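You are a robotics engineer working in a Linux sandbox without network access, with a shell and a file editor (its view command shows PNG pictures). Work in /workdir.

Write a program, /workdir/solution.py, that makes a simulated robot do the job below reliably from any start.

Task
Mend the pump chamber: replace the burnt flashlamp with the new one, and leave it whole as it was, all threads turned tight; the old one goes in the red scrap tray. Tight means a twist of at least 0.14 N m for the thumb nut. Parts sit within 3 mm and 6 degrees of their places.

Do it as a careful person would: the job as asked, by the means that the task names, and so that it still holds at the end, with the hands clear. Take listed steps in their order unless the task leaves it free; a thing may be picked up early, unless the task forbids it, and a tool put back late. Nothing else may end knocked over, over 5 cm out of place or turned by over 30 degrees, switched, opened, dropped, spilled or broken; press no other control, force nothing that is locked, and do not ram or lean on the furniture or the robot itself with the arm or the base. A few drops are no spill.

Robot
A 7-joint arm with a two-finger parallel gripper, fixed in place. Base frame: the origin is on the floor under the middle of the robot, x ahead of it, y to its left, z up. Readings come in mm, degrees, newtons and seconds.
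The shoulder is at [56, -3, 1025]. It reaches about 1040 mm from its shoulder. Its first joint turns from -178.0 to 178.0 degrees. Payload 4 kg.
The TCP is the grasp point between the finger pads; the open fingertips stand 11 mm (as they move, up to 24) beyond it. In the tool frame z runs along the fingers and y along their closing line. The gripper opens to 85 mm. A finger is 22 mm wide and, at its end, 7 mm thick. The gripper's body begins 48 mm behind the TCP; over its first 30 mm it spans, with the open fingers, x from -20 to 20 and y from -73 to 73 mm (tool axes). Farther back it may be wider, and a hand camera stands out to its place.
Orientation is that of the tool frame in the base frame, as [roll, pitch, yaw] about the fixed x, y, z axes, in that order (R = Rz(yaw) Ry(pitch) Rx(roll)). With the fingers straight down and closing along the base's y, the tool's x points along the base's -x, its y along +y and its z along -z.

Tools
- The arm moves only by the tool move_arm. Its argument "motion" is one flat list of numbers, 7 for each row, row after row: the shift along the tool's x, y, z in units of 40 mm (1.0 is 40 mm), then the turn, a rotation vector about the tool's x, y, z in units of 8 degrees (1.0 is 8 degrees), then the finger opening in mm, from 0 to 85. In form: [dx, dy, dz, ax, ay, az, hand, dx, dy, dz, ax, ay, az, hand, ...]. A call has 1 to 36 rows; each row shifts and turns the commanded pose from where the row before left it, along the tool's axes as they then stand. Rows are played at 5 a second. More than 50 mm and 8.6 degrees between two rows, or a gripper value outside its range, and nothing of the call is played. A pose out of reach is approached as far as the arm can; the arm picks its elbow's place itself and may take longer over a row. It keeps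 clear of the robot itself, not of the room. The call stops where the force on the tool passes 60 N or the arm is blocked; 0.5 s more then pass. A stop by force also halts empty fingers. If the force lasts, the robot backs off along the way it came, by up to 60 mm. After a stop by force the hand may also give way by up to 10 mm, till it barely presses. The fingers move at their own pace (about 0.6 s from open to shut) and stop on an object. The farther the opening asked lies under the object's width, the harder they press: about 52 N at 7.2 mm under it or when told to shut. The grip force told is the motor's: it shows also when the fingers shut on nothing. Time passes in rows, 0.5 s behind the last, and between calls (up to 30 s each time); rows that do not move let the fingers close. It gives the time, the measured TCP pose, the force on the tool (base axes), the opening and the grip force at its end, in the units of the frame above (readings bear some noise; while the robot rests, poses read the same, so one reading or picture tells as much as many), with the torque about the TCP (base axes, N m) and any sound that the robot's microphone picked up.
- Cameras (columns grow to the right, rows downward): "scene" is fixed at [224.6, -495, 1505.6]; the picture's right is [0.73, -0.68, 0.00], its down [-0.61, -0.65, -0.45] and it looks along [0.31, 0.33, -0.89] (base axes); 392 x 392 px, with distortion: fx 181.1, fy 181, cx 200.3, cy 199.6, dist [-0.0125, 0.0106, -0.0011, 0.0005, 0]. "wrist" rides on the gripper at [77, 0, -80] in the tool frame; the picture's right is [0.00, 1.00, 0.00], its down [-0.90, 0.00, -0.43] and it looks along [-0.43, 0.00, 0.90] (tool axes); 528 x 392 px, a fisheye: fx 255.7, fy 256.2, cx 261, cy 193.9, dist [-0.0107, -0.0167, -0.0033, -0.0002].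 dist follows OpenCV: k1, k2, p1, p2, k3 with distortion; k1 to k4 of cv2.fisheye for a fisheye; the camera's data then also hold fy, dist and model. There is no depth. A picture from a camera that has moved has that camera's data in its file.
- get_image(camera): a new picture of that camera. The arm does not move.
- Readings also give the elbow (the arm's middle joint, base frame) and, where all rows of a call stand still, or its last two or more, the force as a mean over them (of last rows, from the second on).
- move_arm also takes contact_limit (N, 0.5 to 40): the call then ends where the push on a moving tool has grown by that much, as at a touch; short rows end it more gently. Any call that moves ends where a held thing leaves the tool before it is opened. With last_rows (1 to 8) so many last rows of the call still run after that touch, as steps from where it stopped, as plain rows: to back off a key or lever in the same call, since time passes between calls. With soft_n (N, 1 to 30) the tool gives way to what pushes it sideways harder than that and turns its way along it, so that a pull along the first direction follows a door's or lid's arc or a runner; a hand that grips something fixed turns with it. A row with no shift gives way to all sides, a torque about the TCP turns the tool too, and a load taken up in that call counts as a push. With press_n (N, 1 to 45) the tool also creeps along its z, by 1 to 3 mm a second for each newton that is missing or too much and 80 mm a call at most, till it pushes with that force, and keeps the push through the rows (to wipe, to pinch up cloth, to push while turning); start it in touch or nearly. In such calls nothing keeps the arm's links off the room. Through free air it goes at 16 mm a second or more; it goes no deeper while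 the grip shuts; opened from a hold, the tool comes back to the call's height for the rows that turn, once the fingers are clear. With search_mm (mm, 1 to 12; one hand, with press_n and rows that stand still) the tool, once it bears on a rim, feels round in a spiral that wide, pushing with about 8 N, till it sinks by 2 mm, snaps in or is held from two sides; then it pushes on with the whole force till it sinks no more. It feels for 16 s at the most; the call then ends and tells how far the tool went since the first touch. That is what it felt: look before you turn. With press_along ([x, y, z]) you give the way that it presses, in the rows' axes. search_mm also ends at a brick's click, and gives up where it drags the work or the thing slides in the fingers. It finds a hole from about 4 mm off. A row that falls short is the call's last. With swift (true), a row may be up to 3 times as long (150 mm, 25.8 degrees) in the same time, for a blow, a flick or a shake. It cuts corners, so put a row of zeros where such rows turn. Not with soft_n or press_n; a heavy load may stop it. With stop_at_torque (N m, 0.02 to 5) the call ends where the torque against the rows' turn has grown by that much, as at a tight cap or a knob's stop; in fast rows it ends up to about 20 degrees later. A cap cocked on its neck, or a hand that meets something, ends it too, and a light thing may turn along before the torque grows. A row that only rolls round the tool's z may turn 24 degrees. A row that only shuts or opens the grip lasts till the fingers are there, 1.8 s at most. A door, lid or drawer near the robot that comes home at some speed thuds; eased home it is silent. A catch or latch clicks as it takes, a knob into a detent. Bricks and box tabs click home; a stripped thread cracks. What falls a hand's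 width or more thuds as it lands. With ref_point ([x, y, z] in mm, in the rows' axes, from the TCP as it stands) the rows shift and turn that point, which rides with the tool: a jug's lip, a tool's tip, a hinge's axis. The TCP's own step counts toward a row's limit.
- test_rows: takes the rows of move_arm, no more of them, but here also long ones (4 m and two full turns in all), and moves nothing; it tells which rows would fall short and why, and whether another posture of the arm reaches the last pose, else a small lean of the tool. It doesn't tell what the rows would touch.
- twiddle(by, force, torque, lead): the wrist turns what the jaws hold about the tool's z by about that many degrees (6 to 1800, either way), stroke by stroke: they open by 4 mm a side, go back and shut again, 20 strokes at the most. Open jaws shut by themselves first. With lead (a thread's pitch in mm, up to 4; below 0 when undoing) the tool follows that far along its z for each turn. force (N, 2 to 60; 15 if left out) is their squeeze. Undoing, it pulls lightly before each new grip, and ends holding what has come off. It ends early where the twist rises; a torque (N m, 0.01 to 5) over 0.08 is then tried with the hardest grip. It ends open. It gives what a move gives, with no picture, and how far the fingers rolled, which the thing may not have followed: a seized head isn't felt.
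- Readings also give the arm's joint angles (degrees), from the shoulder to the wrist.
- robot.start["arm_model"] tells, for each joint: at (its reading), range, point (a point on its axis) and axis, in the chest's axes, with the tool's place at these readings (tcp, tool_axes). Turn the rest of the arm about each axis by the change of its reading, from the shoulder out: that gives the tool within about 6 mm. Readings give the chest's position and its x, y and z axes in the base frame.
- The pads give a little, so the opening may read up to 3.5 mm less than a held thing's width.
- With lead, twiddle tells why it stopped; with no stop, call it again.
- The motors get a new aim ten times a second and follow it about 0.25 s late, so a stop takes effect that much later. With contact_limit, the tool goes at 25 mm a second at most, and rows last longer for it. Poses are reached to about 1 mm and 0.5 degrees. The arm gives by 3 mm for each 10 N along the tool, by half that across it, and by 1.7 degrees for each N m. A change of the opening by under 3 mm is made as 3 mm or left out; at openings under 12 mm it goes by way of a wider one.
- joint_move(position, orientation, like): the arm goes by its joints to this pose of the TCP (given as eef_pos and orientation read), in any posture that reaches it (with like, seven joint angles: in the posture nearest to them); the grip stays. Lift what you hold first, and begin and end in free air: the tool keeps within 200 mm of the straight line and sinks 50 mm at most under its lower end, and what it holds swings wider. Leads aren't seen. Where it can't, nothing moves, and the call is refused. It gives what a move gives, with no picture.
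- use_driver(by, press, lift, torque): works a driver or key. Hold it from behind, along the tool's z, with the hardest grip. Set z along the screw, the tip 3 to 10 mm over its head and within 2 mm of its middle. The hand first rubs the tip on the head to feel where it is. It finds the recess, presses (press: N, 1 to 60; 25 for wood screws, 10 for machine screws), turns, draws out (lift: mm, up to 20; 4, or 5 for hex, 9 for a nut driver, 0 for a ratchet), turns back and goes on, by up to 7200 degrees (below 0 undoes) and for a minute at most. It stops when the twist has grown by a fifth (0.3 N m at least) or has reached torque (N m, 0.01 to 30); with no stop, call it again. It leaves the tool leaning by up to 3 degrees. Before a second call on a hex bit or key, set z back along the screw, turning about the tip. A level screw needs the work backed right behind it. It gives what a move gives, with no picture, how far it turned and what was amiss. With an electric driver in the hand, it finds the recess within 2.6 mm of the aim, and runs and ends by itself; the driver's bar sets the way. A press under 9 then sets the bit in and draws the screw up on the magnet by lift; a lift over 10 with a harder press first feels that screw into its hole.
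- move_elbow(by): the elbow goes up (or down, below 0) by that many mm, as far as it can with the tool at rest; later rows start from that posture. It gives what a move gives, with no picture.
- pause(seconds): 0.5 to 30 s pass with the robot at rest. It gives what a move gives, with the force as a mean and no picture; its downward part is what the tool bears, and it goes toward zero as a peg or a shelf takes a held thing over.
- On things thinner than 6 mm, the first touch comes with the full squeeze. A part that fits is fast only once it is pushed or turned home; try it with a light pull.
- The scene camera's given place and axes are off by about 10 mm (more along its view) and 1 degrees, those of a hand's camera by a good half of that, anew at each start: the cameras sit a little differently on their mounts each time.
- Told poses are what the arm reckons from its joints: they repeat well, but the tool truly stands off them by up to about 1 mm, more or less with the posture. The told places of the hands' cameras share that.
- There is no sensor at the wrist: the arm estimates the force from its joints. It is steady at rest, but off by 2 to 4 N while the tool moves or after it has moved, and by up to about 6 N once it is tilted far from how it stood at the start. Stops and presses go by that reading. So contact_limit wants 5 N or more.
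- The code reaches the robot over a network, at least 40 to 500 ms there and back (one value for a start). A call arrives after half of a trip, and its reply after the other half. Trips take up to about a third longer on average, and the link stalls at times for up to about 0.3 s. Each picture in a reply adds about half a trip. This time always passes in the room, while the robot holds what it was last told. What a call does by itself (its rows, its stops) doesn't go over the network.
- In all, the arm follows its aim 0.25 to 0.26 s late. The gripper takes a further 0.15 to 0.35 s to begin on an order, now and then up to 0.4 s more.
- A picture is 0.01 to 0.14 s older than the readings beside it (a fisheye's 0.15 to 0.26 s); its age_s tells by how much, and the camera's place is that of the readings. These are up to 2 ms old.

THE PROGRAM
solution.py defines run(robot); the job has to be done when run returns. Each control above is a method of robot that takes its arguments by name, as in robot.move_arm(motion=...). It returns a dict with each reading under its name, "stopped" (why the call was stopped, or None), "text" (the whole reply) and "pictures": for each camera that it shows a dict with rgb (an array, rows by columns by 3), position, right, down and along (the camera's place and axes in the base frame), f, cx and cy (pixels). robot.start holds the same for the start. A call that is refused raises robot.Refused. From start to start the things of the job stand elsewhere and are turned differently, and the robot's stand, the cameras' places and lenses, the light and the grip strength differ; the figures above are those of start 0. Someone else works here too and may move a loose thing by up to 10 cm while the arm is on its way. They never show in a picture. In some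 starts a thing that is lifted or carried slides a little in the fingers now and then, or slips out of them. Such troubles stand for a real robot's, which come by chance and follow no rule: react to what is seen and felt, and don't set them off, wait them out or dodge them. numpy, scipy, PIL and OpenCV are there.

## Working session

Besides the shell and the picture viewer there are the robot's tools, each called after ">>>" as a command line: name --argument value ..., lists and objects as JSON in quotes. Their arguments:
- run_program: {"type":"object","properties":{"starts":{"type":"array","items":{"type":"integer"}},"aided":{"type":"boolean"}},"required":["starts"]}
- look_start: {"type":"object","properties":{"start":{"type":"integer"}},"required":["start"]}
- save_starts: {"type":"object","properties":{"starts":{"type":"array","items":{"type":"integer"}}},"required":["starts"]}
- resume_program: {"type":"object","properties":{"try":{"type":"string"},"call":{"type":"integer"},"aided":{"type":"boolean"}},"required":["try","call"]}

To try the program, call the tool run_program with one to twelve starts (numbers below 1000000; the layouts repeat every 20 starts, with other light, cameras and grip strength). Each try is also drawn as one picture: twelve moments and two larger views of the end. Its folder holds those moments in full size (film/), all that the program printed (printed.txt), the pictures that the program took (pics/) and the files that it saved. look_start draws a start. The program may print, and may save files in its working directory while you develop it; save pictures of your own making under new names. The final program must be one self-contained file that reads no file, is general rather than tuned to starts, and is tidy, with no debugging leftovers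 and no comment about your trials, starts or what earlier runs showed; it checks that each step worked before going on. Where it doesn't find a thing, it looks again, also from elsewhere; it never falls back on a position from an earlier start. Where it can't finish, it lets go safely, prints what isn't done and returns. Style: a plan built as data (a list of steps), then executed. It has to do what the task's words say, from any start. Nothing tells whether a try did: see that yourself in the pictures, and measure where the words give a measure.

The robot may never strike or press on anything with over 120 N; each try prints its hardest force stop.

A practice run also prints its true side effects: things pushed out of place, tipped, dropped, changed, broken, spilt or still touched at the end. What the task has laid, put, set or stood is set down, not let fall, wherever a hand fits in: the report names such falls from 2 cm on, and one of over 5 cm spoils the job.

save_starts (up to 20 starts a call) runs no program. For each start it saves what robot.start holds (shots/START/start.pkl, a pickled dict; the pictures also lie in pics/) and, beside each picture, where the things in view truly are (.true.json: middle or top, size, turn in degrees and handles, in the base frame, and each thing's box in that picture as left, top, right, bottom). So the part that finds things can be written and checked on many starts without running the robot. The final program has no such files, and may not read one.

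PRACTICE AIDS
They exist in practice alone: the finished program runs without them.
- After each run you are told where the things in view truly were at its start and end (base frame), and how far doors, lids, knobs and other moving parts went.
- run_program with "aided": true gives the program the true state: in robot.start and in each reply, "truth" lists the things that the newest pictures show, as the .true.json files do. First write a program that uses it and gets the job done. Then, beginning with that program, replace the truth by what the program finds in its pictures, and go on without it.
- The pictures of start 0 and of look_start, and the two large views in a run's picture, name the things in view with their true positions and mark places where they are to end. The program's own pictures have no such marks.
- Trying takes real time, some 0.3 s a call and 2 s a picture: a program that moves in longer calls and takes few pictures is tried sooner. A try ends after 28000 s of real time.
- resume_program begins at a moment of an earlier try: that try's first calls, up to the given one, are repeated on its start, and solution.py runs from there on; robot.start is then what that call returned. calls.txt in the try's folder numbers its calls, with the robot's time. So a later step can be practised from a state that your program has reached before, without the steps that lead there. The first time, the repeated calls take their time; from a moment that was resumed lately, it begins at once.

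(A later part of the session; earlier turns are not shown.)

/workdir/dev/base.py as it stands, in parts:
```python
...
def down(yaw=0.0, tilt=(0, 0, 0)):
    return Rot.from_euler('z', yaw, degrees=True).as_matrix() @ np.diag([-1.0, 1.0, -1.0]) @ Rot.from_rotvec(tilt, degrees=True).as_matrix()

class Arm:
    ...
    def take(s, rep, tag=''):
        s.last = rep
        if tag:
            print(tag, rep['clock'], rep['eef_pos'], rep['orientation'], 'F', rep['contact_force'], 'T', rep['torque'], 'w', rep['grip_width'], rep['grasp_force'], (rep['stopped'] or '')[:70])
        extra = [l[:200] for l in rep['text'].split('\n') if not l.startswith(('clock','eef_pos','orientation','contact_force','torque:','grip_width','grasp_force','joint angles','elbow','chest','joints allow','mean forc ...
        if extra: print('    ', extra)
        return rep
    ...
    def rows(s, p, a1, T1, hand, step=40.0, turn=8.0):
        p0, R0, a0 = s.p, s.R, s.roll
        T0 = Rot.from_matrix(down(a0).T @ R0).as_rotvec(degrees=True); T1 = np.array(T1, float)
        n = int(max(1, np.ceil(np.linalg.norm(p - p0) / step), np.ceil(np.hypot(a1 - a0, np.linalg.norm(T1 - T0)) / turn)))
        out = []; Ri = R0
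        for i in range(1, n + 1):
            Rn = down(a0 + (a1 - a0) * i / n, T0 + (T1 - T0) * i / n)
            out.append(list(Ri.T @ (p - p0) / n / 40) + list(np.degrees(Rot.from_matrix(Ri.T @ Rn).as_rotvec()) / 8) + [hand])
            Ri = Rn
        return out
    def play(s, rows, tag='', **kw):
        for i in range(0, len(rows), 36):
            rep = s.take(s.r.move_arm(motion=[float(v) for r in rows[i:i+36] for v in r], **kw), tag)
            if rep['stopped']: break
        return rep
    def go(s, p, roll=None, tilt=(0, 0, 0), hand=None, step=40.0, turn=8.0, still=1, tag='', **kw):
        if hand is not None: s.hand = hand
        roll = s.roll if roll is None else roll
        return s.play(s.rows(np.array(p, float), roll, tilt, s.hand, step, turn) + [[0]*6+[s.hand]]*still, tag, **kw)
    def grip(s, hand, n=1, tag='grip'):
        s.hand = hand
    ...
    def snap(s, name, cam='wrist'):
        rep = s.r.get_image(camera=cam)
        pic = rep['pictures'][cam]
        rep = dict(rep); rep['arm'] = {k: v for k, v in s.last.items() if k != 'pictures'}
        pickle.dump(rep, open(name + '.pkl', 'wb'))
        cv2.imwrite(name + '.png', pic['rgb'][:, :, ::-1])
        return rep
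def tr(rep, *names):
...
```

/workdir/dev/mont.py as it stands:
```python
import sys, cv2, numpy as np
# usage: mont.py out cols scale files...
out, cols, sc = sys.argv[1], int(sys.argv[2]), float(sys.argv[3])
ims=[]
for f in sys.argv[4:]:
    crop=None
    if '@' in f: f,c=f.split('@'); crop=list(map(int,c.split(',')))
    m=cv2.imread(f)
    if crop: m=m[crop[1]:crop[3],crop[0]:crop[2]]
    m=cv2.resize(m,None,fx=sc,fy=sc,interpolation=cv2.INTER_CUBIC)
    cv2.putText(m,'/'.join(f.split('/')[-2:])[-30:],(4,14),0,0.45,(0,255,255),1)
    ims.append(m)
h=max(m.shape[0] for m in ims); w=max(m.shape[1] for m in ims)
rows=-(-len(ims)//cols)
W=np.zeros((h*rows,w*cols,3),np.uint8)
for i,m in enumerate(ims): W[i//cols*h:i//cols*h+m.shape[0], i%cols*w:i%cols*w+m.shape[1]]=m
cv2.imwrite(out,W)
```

View /workdir/m.png

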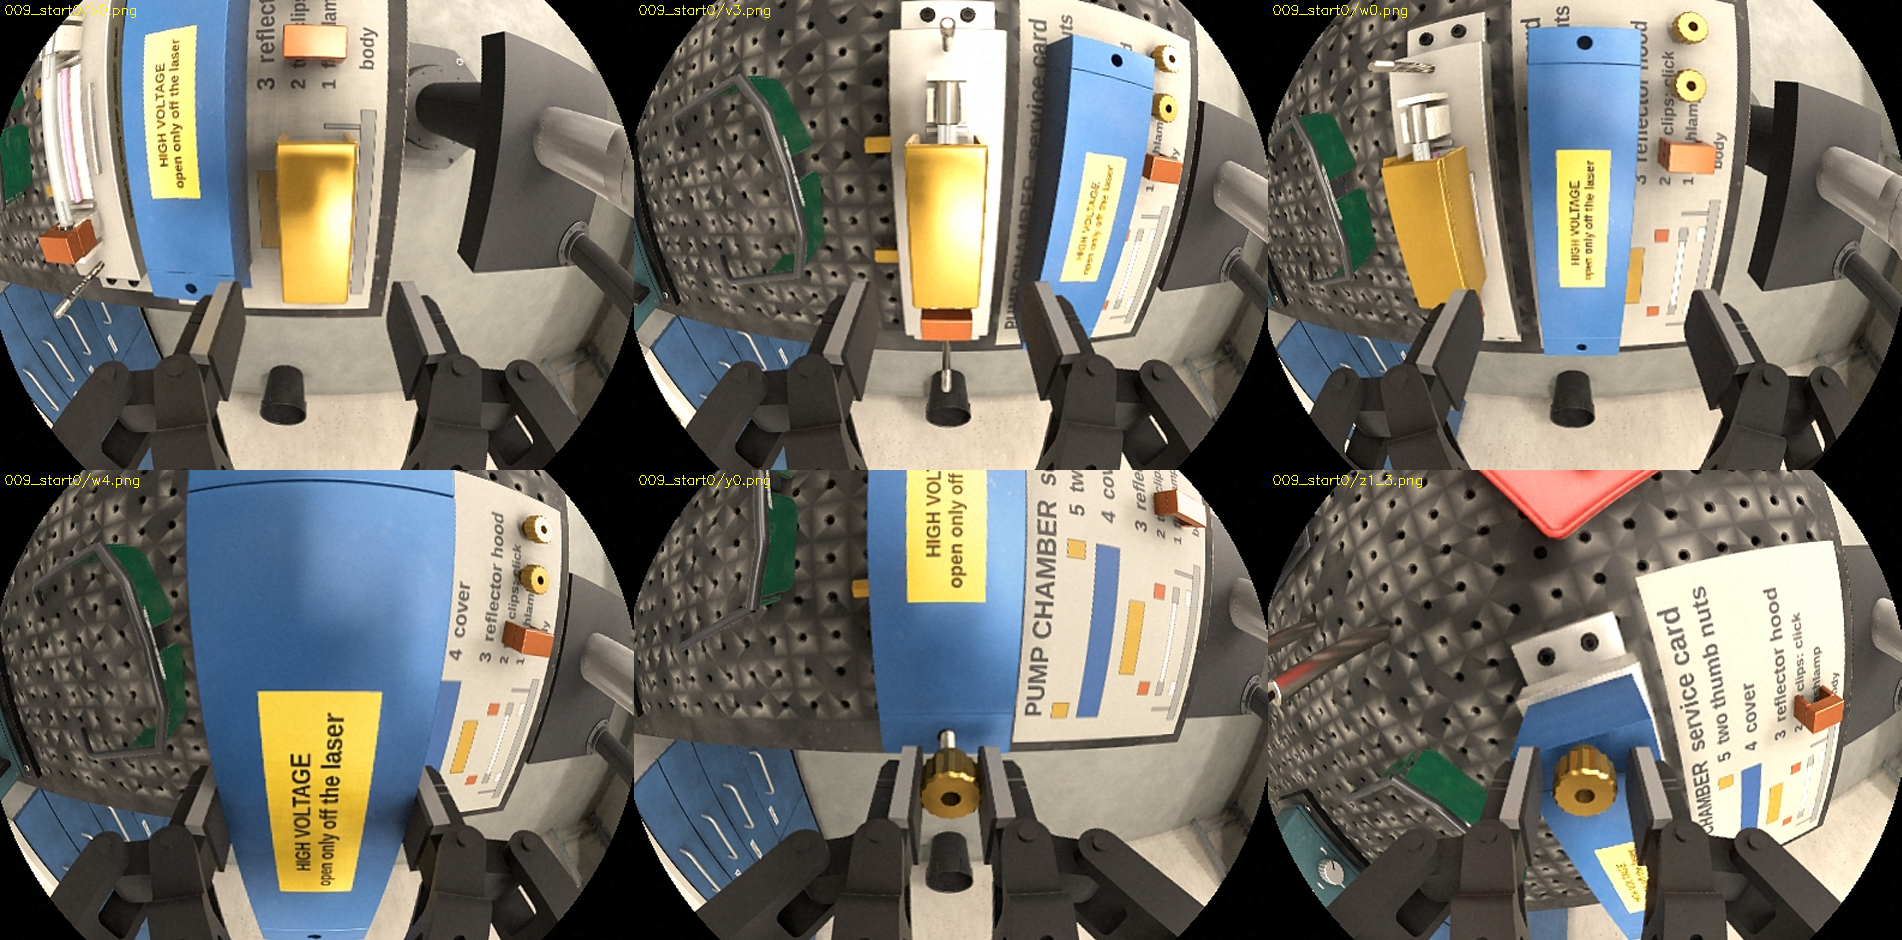

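```bash
cd /workdir; python3 - <<'EOF'
s=open('dev/base.py').read()
s=s.replace("s.n = 0\n","s.sync()\n    def sync(s): s.cp, s.cR, s.ca = s.p, s.R, s.roll\n")
s=s.replace("p0, R0, a0 = s.p, s.R, s.roll\n","p0, R0, a0 = s.cp, s.cR, s.ca\n")
s=s.replace("""        roll = s.roll if roll is None else roll
        return s.play(s.rows(np.array(p, float), roll, tilt, s.hand, step, turn) + [[0]*6+[s.hand]]*still, tag, **kw)
""","""        roll = s.ca if roll is None else roll
        rep = s.play(s.rows(np.array(p, float), roll, tilt, s.hand, step, turn) + [[0]*6+[s.hand]]*still, tag, **kw)
        s.cp, s.cR, s.ca = np.array(p, float), down(roll, tilt), roll
        if rep['stopped'] or 'out of reach' in rep['text']: s.sync()
        return rep
""")
s=s.replace("        cv2.imwrite(name + '.png', pic['rgb'][:, :, ::-1])\n","")
open('dev/base.py','w').write(s)
m=open('dev/mont.py').read()
m=m.replace("m=cv2.imread(f)","m=cv2.imread(f) if f.endswith('png') else np.ascontiguousarray(list(__import__('pickle').load(open(f,'rb'))['pictures'].values())[0]['rgb'][:,:,::-1])")
open('dev/mont.py','w').write(m)
EOF
cat > dev/e7.py <<'EOF'
def run(robot):
    a = Arm(robot)
    R = down(180, (0, 25, 0))
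    a.take(robot.joint_move(position=[470, -40, 1185], orientation=list(Rot.from_matrix(R).as_euler('xyz', degrees=True)), like=[0, 0, 0, 70, 0, 80, 0]), 'jm'); a.sync()
    print(a.last['joint angles'])
    a.go([470, -40, 1185], 180, (0, 25, 0), tag='s'); r = a.snap('s0')
    a.go([420, -200, 1185], 180, (0, 25, 0), tag='s'); r2 = a.snap('s1')
    c = np.array([t for t in r['truth'] + r2['truth'] if t['name'] == 'chamber cover'][0]['centre'])
    views = [((-40, 0, 100), 180, (0, 0, 0)), ((0, 30, 100), 90, (0, 0, 0)), ((0, -30, 100), 270, (0, 0, 0)),
             ((-70, 0, 80), 180, (0, 35, 0)), ((0, -20, 90), 180, (25, 10, 0)), ((0, 20, 90), 180, (-25, 10, 0)), ((10, 30, 90), 45, (0, 0, 0))]
    for i, (d, roll, tilt) in enumerate(views):
        a.go(c + d, roll, tilt, tag='c%d' % i); a.snap('c%d' % i)
    print(a.last['joint angles'])
    a.go(c + [-100, -100, 150], 90, hand=0, tag='x'); a.snap('x0')
    a.go(c + [-100, -250, 130], 90, hand=85, tag='x'); r = a.snap('x1')
    for t in r['truth']:
        if t['name'] == 'new flashlamp':
            a.go(np.array(t['centre']) + [0, 0, 94], t['yaw'] % 180, tag='l'); a.snap('l0')
            a.go(np.array(t['centre']) + [0, 0, 54], t['yaw'] % 180, hand=30, tag='l'); a.snap('l1')
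            a.go(np.array(t['centre']) + [0, 0, 120], t['yaw'] % 180, hand=85)
EOF
cat dev/base.py dev/e7.py > solution.py
```

```text
(no output)
```

>>> run_program --starts '[21,22,23,24,25,26,27,28,29,30,31,32]' --aided true

```text
start 21: the program ran to its end; ended at 41 s after 28 calls; force stops 0; side effects: none; picture: runs/010_start21/film.png
truly, at the start (base frame, mm): new flashlamp middle [469.0, -379.0, 926.0], turned -104.0 degrees; chamber cover middle [610.0, -60.0, 950.0], turned -90.0 degrees; thumb nut middle [610.0, 39.0, 984.0], turned -90.0 degrees; thumb nut middle [610.0, -159.0, 984.0], turned -90.0 degrees; red scrap tray top [608.0, -372.0, 904.0], turned -76.0 degrees; lamp rest middle [469.0, -379.0, 914.0], turned -104.0 degrees
truly, at the end (base frame, mm): new flashlamp middle [469.0, -379.0, 926.0], turned -104.0 degrees; chamber cover middle [610.0, -60.0, 950.0], turned -90.0 degrees; thumb nut middle [610.0, 39.0, 984.0], turned -90.0 degrees; thumb nut middle [610.0, -159.0, 984.0], turned -90.0 degrees; red scrap tray top [608.0, -372.0, 904.0], turned -76.0 degrees; lamp rest middle [469.0, -379.0, 914.0], turned -104.0 degrees; scrap tray middle [608.0, -372.0, 911.0], turned -76.0 degrees; grey glass filter middle [800.0, -371.0, 931.0], turned -90.0 degrees; red glass filter middle [800.0, -406.0, 931.0], turned -90.0 degrees; short steel post middle [790.0, -280.0, 940.0], turned -90.0 degrees; blue glass filter middle [800.0, -441.0, 931.0], turned -90.0 degrees; filter rack middle [800.0, -400.0, 913.0], turned -90.0 degrees; beam viewing card middle [720.0, -630.0, 901.0], turned -82.0 degrees; laser safety glasses middle [772.0, -80.0, 925.0], turned -80.0 degrees; post holder thumbscrew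 middle [845.0, -540.0, 950.0], turned to 0.0 degrees (shut 0.0, open 360.0)
truly, parts that move: laser power knob turns from 0 (shut) to 270 (open) degrees: 135 at the start, 135 to 135 on the way, 135 at the end; laser switch turns from 0 (shut) to 90 (open) degrees: 0 at the start, 0 to 0 on the way, 0 at the end; post holder thumbscrew turns from 0 (shut) to 360 (open) degrees: 0 at the start, 0 to 0 on the way, 0 at the end
jm 6.9 [470.3, -39.4, 1185.5] [-180.0, -24.9, 0.0] F [-0.7, -1.3, 0.7] T [0.19, -0.14, 0.11] w 85.1 0.2 
[-23.1, -4.0, -13.3, 89.9, -5.3, 69.4, 10.4]
s 7.8 [469.5, -40.6, 1184.7] [180.0, -24.9, 0.0] F [0.0, -2.6, 0.3] T [0.42, -0.01, 0.18] w 85.1 0.1 
s 9.7 [419.6, -200.8, 1183.9] [180.0, -24.9, -0.1] F [0.5, -1.1, 0.4] T [0.13, 0.12, 0.08] w 85.1 0.0 
c0 11.9 [569.5, -59.9, 1049.2] [179.8, -0.1, -0.2] F [-0.3, -1.9, 0.6] T [0.21, -0.14, -0.02] w 85.1 0.1 
c1 15.1 [609.4, -30.4, 1049.0] [-179.9, -0.1, -89.9] F [0.0, -2.0, -0.4] T [0.29, -0.07, 0.02] w 85.1 0.0 
c2 20.6 [609.5, -91.1, 1049.7] [179.8, 0.0, 90.2] F [-0.2, -1.7, 0.2] T [0.27, 0.01, -0.02] w 85.1 0.1 
c3 24.0 [540.1, -60.9, 1029.7] [-179.9, -35.1, 0.1] F [-0.4, -0.9, 0.7] T [0.17, 0.01, 0.03] w 85.1 0.1 
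c4 25.9 [610.1, -80.5, 1038.9] [-154.6, -9.8, -2.3] F [0.0, -1.3, 0.7] T [0.2, -0.05, 0.05] w 85.1 0.0 
c5 28.1 [609.9, -40.3, 1039.9] [155.0, -9.7, 2.2] F [-0.6, -2.1, -0.2] T [0.28, 0.03, 0.11] w 85.1 0.1 
c6 32.5 [619.4, -30.4, 1040.0] [-179.8, 0.0, -134.9] F [0.4, -0.2, -0.6] T [0.04, 0.08, -0.12] w 85.1 0.1 
[10.3, 36.9, 28.8, 58.2, -16.7, 88.3, -121.0]
x 34.6 [509.4, -160.8, 1099.5] [180.0, 0.0, -89.8] F [-0.4, -1.4, -1.5] T [0.18, -0.03, -0.07] w 0.0 34.1 
x 36.4 [509.6, -310.7, 1079.0] [-179.9, 0.3, -89.8] F [0.5, -3.2, -1.4] T [0.52, 0.17, 0.03] w 84.7 0.0 
l 37.8 [468.7, -380.2, 1019.1] [-179.9, 0.2, -103.7] F [2.4, -0.9, 0.0] T [0.22, 0.41, -0.07] w 84.7 0.0 
l 39.4 [468.9, -379.6, 979.1] [-179.8, 0.2, -104.0] F [0.2, -1.3, -0.6] T [0.15, 0.01, 0.02] w 29.7 0.1

start 22: the program ran to its end; ended at 45 s after 28 calls; force stops 0; side effects: none; picture: runs/010_start22/film.png
truly, at the start (base frame, mm): new flashlamp middle [603.0, -370.0, 926.0], turned -115.0 degrees; chamber cover middle [610.0, -110.0, 950.0], turned -90.0 degrees; thumb nut middle [610.0, -11.0, 984.0], turned -90.0 degrees; thumb nut middle [610.0, -209.0, 984.0], turned -90.0 degrees; red scrap tray top [502.0, -106.0, 905.0], turned 73.0 degrees; scrap tray middle [502.0, -106.0, 912.0], turned 73.0 degrees; lamp rest middle [603.0, -370.0, 914.0], turned -115.0 degrees
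truly, at the end (base frame, mm): new flashlamp middle [603.0, -370.0, 926.0], turned -115.0 degrees; chamber cover middle [610.0, -110.0, 950.0], turned -90.0 degrees; thumb nut middle [610.0, -11.0, 984.0], turned -90.0 degrees; thumb nut middle [610.0, -209.0, 984.0], turned -90.0 degrees; red scrap tray top [502.0, -106.0, 905.0], turned 73.0 degrees; lamp rest middle [603.0, -370.0, 914.0], turned -115.0 degrees; long steel post middle [720.0, -290.0, 952.0], turned -90.0 degrees; short steel post middle [790.0, -330.0, 940.0], turned -90.0 degrees; grey glass filter middle [800.0, -421.0, 931.0], turned -90.0 degrees; red glass filter middle [800.0, -456.0, 931.0], turned -90.0 degrees; filter rack middle [800.0, -450.0, 913.0], turned -90.0 degrees; blue glass filter middle [800.0, -491.0, 931.0], turned -90.0 degrees; laser safety glasses middle [772.0, -130.0, 925.0], turned -80.0 degrees; scrap tray middle [502.0, -106.0, 912.0], turned 73.0 degrees; post holder thumbscrew middle [845.0, -590.0, 950.0], turned to 0.0 degrees (shut 0.0, open 360.0); beam viewing card middle [720.0, -680.0, 901.0], turned -82.0 degrees
truly, parts that move: laser power knob turns from 0 (shut) to 270 (open) degrees: 135 at the start, 135 to 135 on the way, 135 at the end; laser switch turns from 0 (shut) to 90 (open) degrees: 0 at the start, 0 to 0 on the way, 0 at the end; post holder thumbscrew turns from 0 (shut) to 360 (open) degrees: 0 at the start, 0 to 0 on the way, 0 at the end
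jm 7.5 [469.8, -39.9, 1184.6] [-179.8, -24.8, 0.0] F [3.2, -2.4, 0.1] T [0.29, 0.31, 0.28] w 85.2 0.2 
[-19.5, -4.0, -9.8, 90.1, -5.2, 69.4, 10.3]
s 8.6 [469.6, -40.0, 1186.0] [-180.0, -25.3, 0.1] F [2.4, -2.0, -0.9] T [0.25, 0.19, 0.2] w 85.2 0.0 
s 10.6 [419.4, -200.6, 1185.3] [-179.9, -25.3, 0.0] F [1.6, 0.0, -1.7] T [-0.01, 0.17, 0.0] w 85.2 0.0 
c0 13.0 [570.4, -110.2, 1050.1] [179.8, -0.1, 0.0] F [1.2, -0.1, -0.4] T [-0.1, 0.12, -0.01] w 85.2 0.1 
c1 16.4 [610.2, -80.4, 1050.9] [-179.9, -0.3, -90.0] F [1.9, -1.4, -0.7] T [0.13, 0.28, 0.02] w 85.2 0.0 
c2 22.1 [610.4, -140.3, 1050.0] [179.8, 0.2, 90.1] F [1.3, -1.0, -0.1] T [0.15, 0.08, 0.15] w 85.2 0.0 
c3 25.7 [540.1, -110.9, 1031.1] [180.0, -35.6, 0.1] F [3.0, -3.4, -0.6] T [0.52, 0.23, 0.34] w 85.2 0.0 
c4 27.8 [609.7, -130.9, 1041.5] [-155.0, -10.0, -2.0] F [1.0, -0.4, 0.1] T [0.04, 0.11, 0.0] w 85.2 0.0 
c5 30.2 [610.6, -91.0, 1041.3] [154.5, -9.8, 2.3] F [0.8, -1.1, 0.1] T [0.21, -0.11, 0.03] w 85.2 0.0 
c6 34.8 [619.9, -81.2, 1040.5] [-179.9, 0.0, -135.0] F [3.2, -1.2, -0.1] T [0.22, 0.46, 0.01] w 85.2 0.1 
[2.8, 37.3, 24.4, 56.4, -14.5, 88.8, -117.7]
x 37.0 [510.0, -210.4, 1100.9] [-179.9, -0.3, -89.9] F [1.1, 0.6, -0.8] T [0.1, 0.05, -0.01] w 0.0 34.1 
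x 38.9 [510.3, -361.0, 1080.9] [180.0, 0.0, -89.8] F [0.2, 0.2, 0.6] T [-0.01, 0.0, 0.04] w 85.2 0.1 
l 40.7 [603.1, -371.1, 1021.2] [180.0, -0.1, -114.9] F [1.4, 0.3, -2.0] T [0.0, 0.17, 0.07] w 85.2 0.1 
l 42.5 [603.1, -370.7, 981.0] [-179.9, -0.1, -114.9] F [-0.1, -1.9, -0.2] T [0.35, -0.22, 0.03] w 29.3 0.0

start 23: the program ran to its end; ended at 47 s after 28 calls; force stops 0; side effects: none; picture: runs/010_start23/film.png
truly, at the start (base frame, mm): new flashlamp middle [341.0, -405.0, 926.0], turned -87.0 degrees; chamber cover middle [510.0, -110.0, 950.0], turned -90.0 degrees; thumb nut middle [510.0, -11.0, 984.0], turned -90.0 degrees; thumb nut middle [510.0, -209.0, 984.0], turned -90.0 degrees; red scrap tray top [501.0, -427.0, 904.0], turned -114.0 degrees; lamp rest middle [341.0, -405.0, 914.0], turned -87.0 degrees; scrap tray middle [501.0, -427.0, 911.0], turned -114.0 degrees
truly, at the end (base frame, mm): new flashlamp middle [341.0, -405.0, 926.0], turned -87.0 degrees; chamber cover middle [510.0, -110.0, 950.0], turned -90.0 degrees; thumb nut middle [510.0, -11.0, 984.0], turned -90.0 degrees; thumb nut middle [510.0, -209.0, 984.0], turned -90.0 degrees; red scrap tray top [501.0, -427.0, 904.0], turned -114.0 degrees; lamp rest middle [341.0, -405.0, 914.0], turned -87.0 degrees; scrap tray middle [501.0, -427.0, 911.0], turned -114.0 degrees; long steel post middle [620.0, -290.0, 952.0], turned -90.0 degrees; short steel post middle [690.0, -330.0, 940.0], turned -90.0 degrees; grey glass filter middle [700.0, -421.0, 931.0], turned -90.0 degrees; red glass filter middle [700.0, -456.0, 931.0], turned -90.0 degrees; filter rack middle [700.0, -450.0, 913.0], turned -90.0 degrees; blue glass filter middle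 [700.0, -491.0, 931.0], turned -90.0 degrees; laser safety glasses middle [672.0, -130.0, 925.0], turned -80.0 degrees; beam viewing card middle [620.0, -680.0, 901.0], turned -82.0 degrees
truly, parts that move: laser power knob turns from 0 (shut) to 270 (open) degrees: 135 at the start, 135 to 135 on the way, 135 at the end; laser switch turns from 0 (shut) to 90 (open) degrees: 0 at the start, 0 to 0 on the way, 0 at the end; post holder thumbscrew turns from 0 (shut) to 360 (open) degrees: 0 at the start, 0 to 0 on the way, 0 at the end
jm 6.8 [469.7, -39.9, 1185.2] [180.0, -25.1, 0.1] F [-2.1, -2.5, -0.8] T [0.08, -0.25, 0.18] w 85.2 0.0 
[-23.8, -4.1, -13.8, 90.1, -5.5, 69.2, 10.8]
s 7.9 [469.9, -40.1, 1184.8] [180.0, -25.0, 0.1] F [-1.9, -2.6, -0.7] T [0.11, -0.23, 0.19] w 85.2 0.0 
s 10.3 [419.6, -199.7, 1184.7] [180.0, -25.0, 0.1] F [-0.6, 1.0, -0.1] T [-0.04, -0.1, -0.16] w 85.2 0.0 
c0 12.6 [469.1, -109.8, 1049.4] [179.7, -0.1, -0.1] F [0.3, -2.8, -0.4] T [0.08, 0.22, 0.06] w 85.2 0.1 
c1 16.3 [510.2, -79.8, 1049.5] [179.9, 0.1, -90.3] F [-0.9, -3.3, -0.8] T [0.33, -0.18, -0.02] w 85.2 0.0 
c2 22.1 [509.9, -139.8, 1049.4] [180.0, 0.1, 90.1] F [0.0, -1.8, 1.8] T [0.16, -0.08, 0.07] w 85.2 0.1 
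c3 26.0 [439.4, -110.0, 1029.5] [-179.8, -35.0, -0.1] F [0.7, -0.3, 1.1] T [-0.12, 0.09, 0.06] w 85.2 0.1 
c4 28.3 [509.9, -130.5, 1039.2] [-154.8, -9.5, -2.0] F [0.0, 0.5, 0.8] T [-0.33, -0.33, -0.04] w 85.2 0.1 
c5 30.9 [509.9, -90.5, 1039.4] [154.8, -9.5, 2.2] F [1.0, -2.9, -1.8] T [0.19, 0.09, 0.0] w 85.2 0.0 
c6 35.8 [519.3, -80.5, 1039.2] [179.8, 0.1, -135.1] F [1.5, -1.2, 1.9] T [0.16, 0.21, 0.08] w 85.2 0.0 
[-0.3, 22.3, 15.0, 80.2, -6.0, 78.4, -119.7]
x 38.3 [409.6, -210.4, 1099.5] [-180.0, 0.1, -89.9] F [-0.3, -0.9, 1.0] T [0.24, 0.0, 0.23] w 0.0 39.6 
x 40.4 [410.1, -360.6, 1079.5] [179.7, 0.1, -89.9] F [0.4, 1.0, 0.4] T [-0.41, 0.05, 0.16] w 84.9 0.0 
l 42.2 [340.6, -405.3, 1019.5] [179.8, 0.1, -87.1] F [1.0, -0.1, 1.4] T [-0.08, 0.2, 0.14] w 84.9 0.0 
l 44.2 [340.9, -404.8, 979.9] [179.8, 0.1, -87.1] F [0.5, -1.9, 1.4] T [0.1, 0.01, 0.03] w 30.0 0.3

start 24: the program ran to its end; ended at 57 s after 28 calls; force stops 0; side effects: none; picture: runs/010_start24/film.png
truly, at the start (base frame, mm): new flashlamp middle [473.0, -331.0, 926.0], turned -100.0 degrees; chamber cover middle [610.0, -10.0, 950.0], turned -90.0 degrees; thumb nut middle [610.0, 89.0, 984.0], turned -90.0 degrees; thumb nut middle [610.0, -109.0, 984.0], turned -90.0 degrees; red scrap tray top [632.0, -306.0, 904.0], turned -95.0 degrees
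truly, at the end (base frame, mm): new flashlamp middle [473.0, -331.0, 926.0], turned -100.0 degrees; chamber cover middle [610.0, -10.0, 950.0], turned -90.0 degrees; thumb nut middle [610.0, -109.0, 984.0], turned -90.0 degrees; red scrap tray top [632.0, -306.0, 904.0], turned -95.0 degrees; lamp rest middle [473.0, -331.0, 914.0], turned -100.0 degrees; scrap tray middle [632.0, -306.0, 911.0], turned -95.0 degrees; grey glass filter middle [800.0, -321.0, 931.0], turned -90.0 degrees; red glass filter middle [800.0, -356.0, 931.0], turned -90.0 degrees; short steel post middle [790.0, -230.0, 940.0], turned -90.0 degrees; blue glass filter middle [800.0, -391.0, 931.0], turned -90.0 degrees; filter rack middle [800.0, -350.0, 913.0], turned -90.0 degrees; beam viewing card middle [720.0, -580.0, 901.0], turned -82.0 degrees; laser safety glasses middle [772.0, -30.0, 925.0], turned -80.0 degrees; post holder thumbscrew middle [845.0, -490.0, 950.0], turned to 0.0 degrees (shut 0.0, open 360.0)
truly, parts that move: laser power knob turns from 0 (shut) to 270 (open) degrees: 135 at the start, 135 to 135 on the way, 135 at the end; laser switch turns from 0 (shut) to 90 (open) degrees: 0 at the start, 0 to 0 on the way, 0 at the end; post holder thumbscrew turns from 0 (shut) to 360 (open) degrees: 0 at the start, 0 to 0 on the way, 0 at the end
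jm 7.6 [469.5, -40.2, 1184.8] [-180.0, -25.0, -0.1] F [1.3, 0.1, -1.6] T [-0.02, 0.0, -0.09] w 85.2 0.1 
[-18.1, -4.2, -8.7, 90.4, -4.8, 69.1, 10.0]
s 8.9 [470.9, -39.8, 1184.6] [180.0, -25.0, 0.0] F [0.6, -0.3, -1.0] T [-0.04, -0.01, -0.05] w 85.2 0.0 
s 11.8 [419.9, -199.8, 1184.5] [180.0, -25.0, -0.1] F [0.8, -0.8, -2.7] T [0.28, -0.05, -0.02] w 85.2 0.1 
c0 15.3 [570.4, -9.8, 1050.1] [-179.9, -0.1, 0.2] F [0.0, 0.0, -0.9] T [0.03, 0.03, -0.24] w 85.2 0.0 
c1 19.6 [610.6, 20.3, 1049.5] [-179.9, -0.1, -89.9] F [-0.4, -0.4, -1.0] T [0.07, -0.07, -0.11] w 85.2 0.1 
c2 26.0 [610.8, -40.0, 1050.1] [180.0, 0.2, 90.2] F [-1.0, -0.3, -1.1] T [0.11, -0.02, -0.05] w 85.2 0.0 
c3 30.7 [540.4, -9.9, 1030.0] [-179.9, -35.2, 0.0] F [0.7, -0.6, -2.1] T [0.27, -0.24, 0.0] w 85.2 0.1 
c4 33.6 [610.3, -29.9, 1039.7] [-154.8, -9.7, -1.8] F [0.4, -0.6, -2.0] T [0.19, 0.0, 0.1] w 85.2 0.0 
c5 36.9 [610.1, 10.2, 1040.7] [154.9, -9.9, 2.5] F [-0.3, 0.0, -1.2] T [-0.03, -0.24, 0.11] w 85.2 0.0 
c6 42.5 [620.0, 19.6, 1040.3] [179.9, -0.1, -135.1] F [-0.5, -0.1, -0.6] T [0.0, -0.02, 0.09] w 85.2 0.1 
[14.1, 36.9, 26.2, 57.6, -15.3, 88.6, -127.3]
x 45.6 [510.6, -110.4, 1100.2] [179.9, 0.0, -89.7] F [0.7, 0.4, -1.0] T [-0.05, 0.16, 0.1] w 0.0 29.8 
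x 48.3 [511.1, -260.5, 1080.0] [179.9, 0.1, -89.6] F [0.0, -0.6, -0.3] T [0.01, 0.03, -0.17] w 85.2 0.0 
l 50.9 [474.2, -331.8, 1019.6] [179.8, 0.1, -99.8] F [-0.2, -0.7, -0.3] T [0.17, 0.02, -0.14] w 85.2 0.0 
l 53.5 [474.6, -331.5, 980.4] [180.0, 0.1, -99.8] F [-0.5, -0.2, -1.1] T [-0.02, -0.09, -0.02] w 30.9 0.0

start 25: the program ran to its end; ended at 45 s after 28 calls; force stops 0; side effects: none; picture: runs/010_start25/film.png
truly, at the start (base frame, mm): new flashlamp middle [549.0, -338.0, 926.0], turned -92.0 degrees; chamber cover middle [660.0, -60.0, 950.0], turned -90.0 degrees; thumb nut middle [660.0, 39.0, 984.0], turned -90.0 degrees; thumb nut middle [660.0, -159.0, 984.0], turned -90.0 degrees; red scrap tray top [682.0, -372.0, 904.0], turned -76.0 degrees
truly, at the end (base frame, mm): new flashlamp middle [549.0, -338.0, 926.0], turned -92.0 degrees; chamber cover middle [660.0, -60.0, 950.0], turned -90.0 degrees; thumb nut middle [660.0, -159.0, 984.0], turned -90.0 degrees; red scrap tray top [682.0, -372.0, 904.0], turned -76.0 degrees; lamp rest middle [549.0, -338.0, 914.0], turned -92.0 degrees; scrap tray middle [682.0, -372.0, 911.0], turned -76.0 degrees; long steel post middle [770.0, -240.0, 952.0], turned -90.0 degrees; short steel post middle [840.0, -280.0, 940.0], turned -90.0 degrees; grey glass filter middle [850.0, -371.0, 931.0], turned -90.0 degrees; red glass filter middle [850.0, -406.0, 931.0], turned -90.0 degrees; filter rack middle [850.0, -400.0, 913.0], turned -90.0 degrees; blue glass filter middle [850.0, -441.0, 931.0], turned -90.0 degrees; laser safety glasses middle [822.0, -80.0, 925.0], turned -80.0 degrees; beam viewing card middle [770.0, -630.0, 901.0], turned -82.0 degrees
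truly, parts that move: laser power knob turns from 0 (shut) to 270 (open) degrees: 135 at the start, 135 to 135 on the way, 135 at the end; laser switch turns from 0 (shut) to 90 (open) degrees: 0 at the start, 0 to 0 on the way, 0 at the end
jm 8.7 [470.3, -39.7, 1184.9] [-179.7, -24.9, -0.4] F [-0.8, -1.1, 0.1] T [0.29, -0.16, 0.02] w 85.0 0.1 
[-20.9, -4.0, -11.1, 90.1, -5.3, 69.3, 10.1]
s 9.7 [469.4, -40.1, 1185.0] [179.9, -25.2, 0.3] F [-0.7, -1.1, 1.1] T [0.08, -0.01, 0.03] w 85.0 0.0 
s 11.8 [419.9, -200.6, 1185.3] [179.9, -25.2, 0.3] F [-1.1, 1.1, 1.4] T [-0.11, -0.18, -0.14] w 85.0 0.1 
c0 14.3 [620.0, -59.8, 1049.9] [179.5, -0.3, 0.1] F [-0.9, -0.9, 0.9] T [0.19, -0.13, 0.11] w 85.0 0.0 
c1 17.7 [659.5, -30.1, 1050.3] [-179.9, -0.2, -89.7] F [-0.3, 0.1, 0.9] T [0.05, -0.07, 0.03] w 85.0 0.1 
c2 23.2 [660.0, -90.1, 1050.8] [179.7, 0.3, 90.4] F [-1.1, -0.8, -0.7] T [0.06, -0.07, 0.06] w 85.0 0.0 
c3 26.8 [590.3, -60.2, 1030.3] [179.7, -35.2, 0.5] F [-0.3, 0.0, 1.8] T [0.02, 0.05, -0.16] w 85.0 0.0 
c4 28.8 [660.1, -79.8, 1040.4] [-155.0, -9.7, -1.8] F [0.0, 0.2, 0.3] T [-0.11, 0.03, 0.13] w 85.0 0.2 
c5 31.1 [659.6, -40.0, 1040.3] [154.6, -9.6, 2.5] F [0.1, -0.2, 0.3] T [0.19, 0.07, -0.08] w 85.0 0.0 
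c6 35.9 [669.2, -29.9, 1041.0] [-179.7, 0.0, -134.7] F [-1.0, 0.1, 0.4] T [0.03, -0.12, -0.12] w 85.0 0.1 
[2.7, 44.7, 16.4, 41.1, -11.3, 95.0, -126.6]
x 38.2 [559.6, -160.7, 1101.0] [-179.9, -0.1, -89.7] F [-0.8, 0.1, -0.1] T [-0.02, -0.06, -0.04] w 0.0 41.6 
x 40.1 [561.2, -311.0, 1080.6] [180.0, -0.2, -89.6] F [-2.4, 0.1, 1.2] T [-0.15, -0.32, -0.08] w 85.0 0.2 
l 41.4 [550.1, -339.0, 1021.4] [-180.0, -0.2, -91.4] F [-1.9, 0.1, -0.4] T [-0.02, -0.14, -0.04] w 85.0 0.0 
l 43.1 [550.6, -339.2, 981.7] [180.0, -0.2, -91.7] F [-1.2, 0.7, 0.3] T [-0.11, 0.01, 0.01] w 30.0 0.1

start 26: the program ran to its end; ended at 50 s after 28 calls; force stops 0; side effects: none; picture: runs/010_start26/film.png
truly, at the start (base frame, mm): new flashlamp middle [497.0, -334.0, 926.0], turned -88.0 degrees; chamber cover middle [660.0, -60.0, 950.0], turned -90.0 degrees; thumb nut middle [660.0, -159.0, 984.0], turned -90.0 degrees; red scrap tray top [655.0, -351.0, 904.0], turned -96.0 degrees; lamp rest middle [497.0, -334.0, 914.0], turned -88.0 degrees; scrap tray middle [655.0, -351.0, 911.0], turned -96.0 degrees; long steel post middle [770.0, -240.0, 952.0], turned -90.0 degrees; laser safety glasses middle [822.0, -80.0, 925.0], turned -80.0 degrees
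truly, at the end (base frame, mm): new flashlamp middle [497.0, -334.0, 926.0], turned -88.0 degrees; chamber cover middle [660.0, -60.0, 950.0], turned -90.0 degrees; red scrap tray top [655.0, -351.0, 904.0], turned -96.0 degrees; lamp rest middle [497.0, -334.0, 914.0], turned -88.0 degrees; scrap tray middle [655.0, -351.0, 911.0], turned -96.0 degrees; long steel post middle [770.0, -240.0, 952.0], turned -90.0 degrees; short steel post middle [840.0, -280.0, 940.0], turned -90.0 degrees; grey glass filter middle [850.0, -371.0, 931.0], turned -90.0 degrees; red glass filter middle [850.0, -406.0, 931.0], turned -90.0 degrees; filter rack middle [850.0, -400.0, 913.0], turned -90.0 degrees; blue glass filter middle [850.0, -441.0, 931.0], turned -90.0 degrees; laser safety glasses middle [822.0, -80.0, 925.0], turned -80.0 degrees; beam viewing card middle [770.0, -630.0, 901.0], turned -82.0 degrees
truly, parts that move: laser power knob turns from 0 (shut) to 270 (open) degrees: 135 at the start, 135 to 135 on the way, 135 at the end; laser switch turns from 0 (shut) to 90 (open) degrees: 0 at the start, 0 to 0 on the way, 0 at the end
jm 8.7 [470.3, -39.9, 1184.9] [-179.9, -24.9, -0.2] F [-0.1, 0.1, 0.3] T [0.19, -0.06, -0.25] w 85.2 0.1 
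[-18.1, -4.0, -8.7, 90.1, -4.9, 69.3, 9.9]
s 9.8 [470.2, -40.0, 1184.9] [-179.9, -24.9, -0.2] F [-0.1, 0.2, 0.5] T [0.18, -0.05, -0.25] w 85.2 0.0 
s 12.2 [419.8, -200.4, 1185.3] [-180.0, -24.9, 0.3] F [0.2, 1.1, -0.5] T [-0.08, -0.06, -0.38] w 85.2 0.1 
c0 15.0 [620.0, -59.9, 1049.9] [179.9, 0.0, 0.0] F [0.8, 0.9, -1.2] T [0.22, 0.01, -0.12] w 85.2 0.0 
c1 18.7 [660.1, -29.8, 1050.3] [-180.0, -0.2, -89.8] F [-0.7, 0.2, -0.4] T [0.06, -0.07, -0.01] w 85.2 0.1 
c2 24.6 [660.4, -90.0, 1050.7] [179.8, 0.0, 90.3] F [0.2, 1.1, -1.1] T [-0.12, 0.27, -0.17] w 85.2 0.1 
c3 28.5 [589.7, -60.2, 1030.4] [-179.9, -35.1, 0.3] F [0.0, 1.0, 0.0] T [-0.07, 0.01, -0.4] w 85.2 0.0 
c4 30.8 [659.5, -80.0, 1039.9] [-154.7, -9.8, -1.8] F [-0.5, 1.2, -0.3] T [-0.26, -0.05, -0.33] w 85.2 0.0 
c5 33.5 [659.6, -39.4, 1040.3] [154.8, -9.7, 2.4] F [1.0, 0.0, -1.0] T [0.04, 0.22, -0.19] w 85.2 0.0 
c6 38.4 [669.2, -30.3, 1040.4] [-179.8, 0.0, -134.9] F [0.7, 1.3, -0.5] T [0.13, 0.09, -0.12] w 85.2 0.1 
[2.7, 44.7, 16.5, 41.3, -11.5, 94.9, -126.7]
x 40.9 [559.8, -160.6, 1100.6] [-179.9, 0.0, -89.7] F [0.4, 1.0, 0.4] T [0.01, 0.1, -0.1] w 0.0 49.7 
x 43.4 [561.0, -310.4, 1080.5] [179.9, -0.1, -89.8] F [-0.4, 0.3, -0.6] T [0.05, -0.13, -0.19] w 85.2 0.1 
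l 45.2 [497.5, -334.8, 1020.4] [-179.7, 0.1, -87.8] F [-0.9, 1.9, -1.6] T [0.12, -0.15, -0.04] w 85.2 0.1 
l 47.2 [497.8, -334.9, 980.7] [-179.8, 0.1, -87.8] F [0.1, 1.5, -0.5] T [-0.09, -0.07, -0.09] w 30.4 0.1

start 27: the program ran to its end; ended at 47 s after 28 calls; force stops 0; side effects: none; picture: runs/010_start27/film.png
truly, at the start (base frame, mm): new flashlamp middle [473.0, -345.0, 926.0], turned -82.0 degrees; chamber cover middle [610.0, -60.0, 950.0], turned -90.0 degrees; thumb nut middle [610.0, 39.0, 984.0], turned -90.0 degrees; thumb nut middle [610.0, -159.0, 984.0], turned -90.0 degrees; red scrap tray top [646.0, -373.0, 904.0], turned -95.0 degrees
truly, at the end (base frame, mm): new flashlamp middle [473.0, -345.0, 926.0], turned -82.0 degrees; chamber cover middle [610.0, -60.0, 950.0], turned -90.0 degrees; red scrap tray top [646.0, -373.0, 904.0], turned -95.0 degrees; lamp rest middle [473.0, -345.0, 914.0], turned -82.0 degrees; scrap tray middle [646.0, -373.0, 911.0], turned -95.0 degrees; long steel post middle [720.0, -240.0, 952.0], turned -90.0 degrees; short steel post middle [790.0, -280.0, 940.0], turned -90.0 degrees; grey glass filter middle [800.0, -371.0, 931.0], turned -90.0 degrees; red glass filter middle [800.0, -406.0, 931.0], turned -90.0 degrees; filter rack middle [800.0, -400.0, 913.0], turned -90.0 degrees; blue glass filter middle [800.0, -441.0, 931.0], turned -90.0 degrees; laser safety glasses middle [772.0, -80.0, 925.0], turned -80.0 degrees; beam viewing card middle [720.0, -630.0, 901.0], turned -82.0 degrees; post holder thumbscrew middle [845.0, -540.0, 950.0], turned to 0.0 degrees (shut 0.0, open 360.0)
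truly, parts that move: laser power knob turns from 0 (shut) to 270 (open) degrees: 135 at the start, 135 to 135 on the way, 135 at the end; laser switch turns from 0 (shut) to 90 (open) degrees: 0 at the start, 0 to 0 on the way, 0 at the end; post holder thumbscrew turns from 0 (shut) to 360 (open) degrees: 0 at the start, 0 to 0 on the way, 0 at the end
jm 7.7 [470.2, -39.7, 1184.9] [-180.0, -24.8, 0.0] F [0.7, 2.2, -2.2] T [-0.32, 0.08, -0.03] w 85.2 0.2 
[-19.3, -4.0, -9.9, 90.0, -4.9, 69.4, 10.0]
s 8.8 [470.0, -40.7, 1184.8] [180.0, -25.3, 0.0] F [0.3, 1.8, -0.8] T [-0.34, 0.17, -0.07] w 85.2 0.1 
s 11.0 [419.2, -200.6, 1184.7] [180.0, -25.3, 0.0] F [-0.2, 1.6, -0.6] T [-0.31, 0.06, 0.13] w 85.2 0.0 
c0 13.7 [570.3, -60.0, 1050.2] [-180.0, -0.2, 0.2] F [1.3, 1.6, -0.9] T [-0.28, 0.18, 0.1] w 85.2 0.0 
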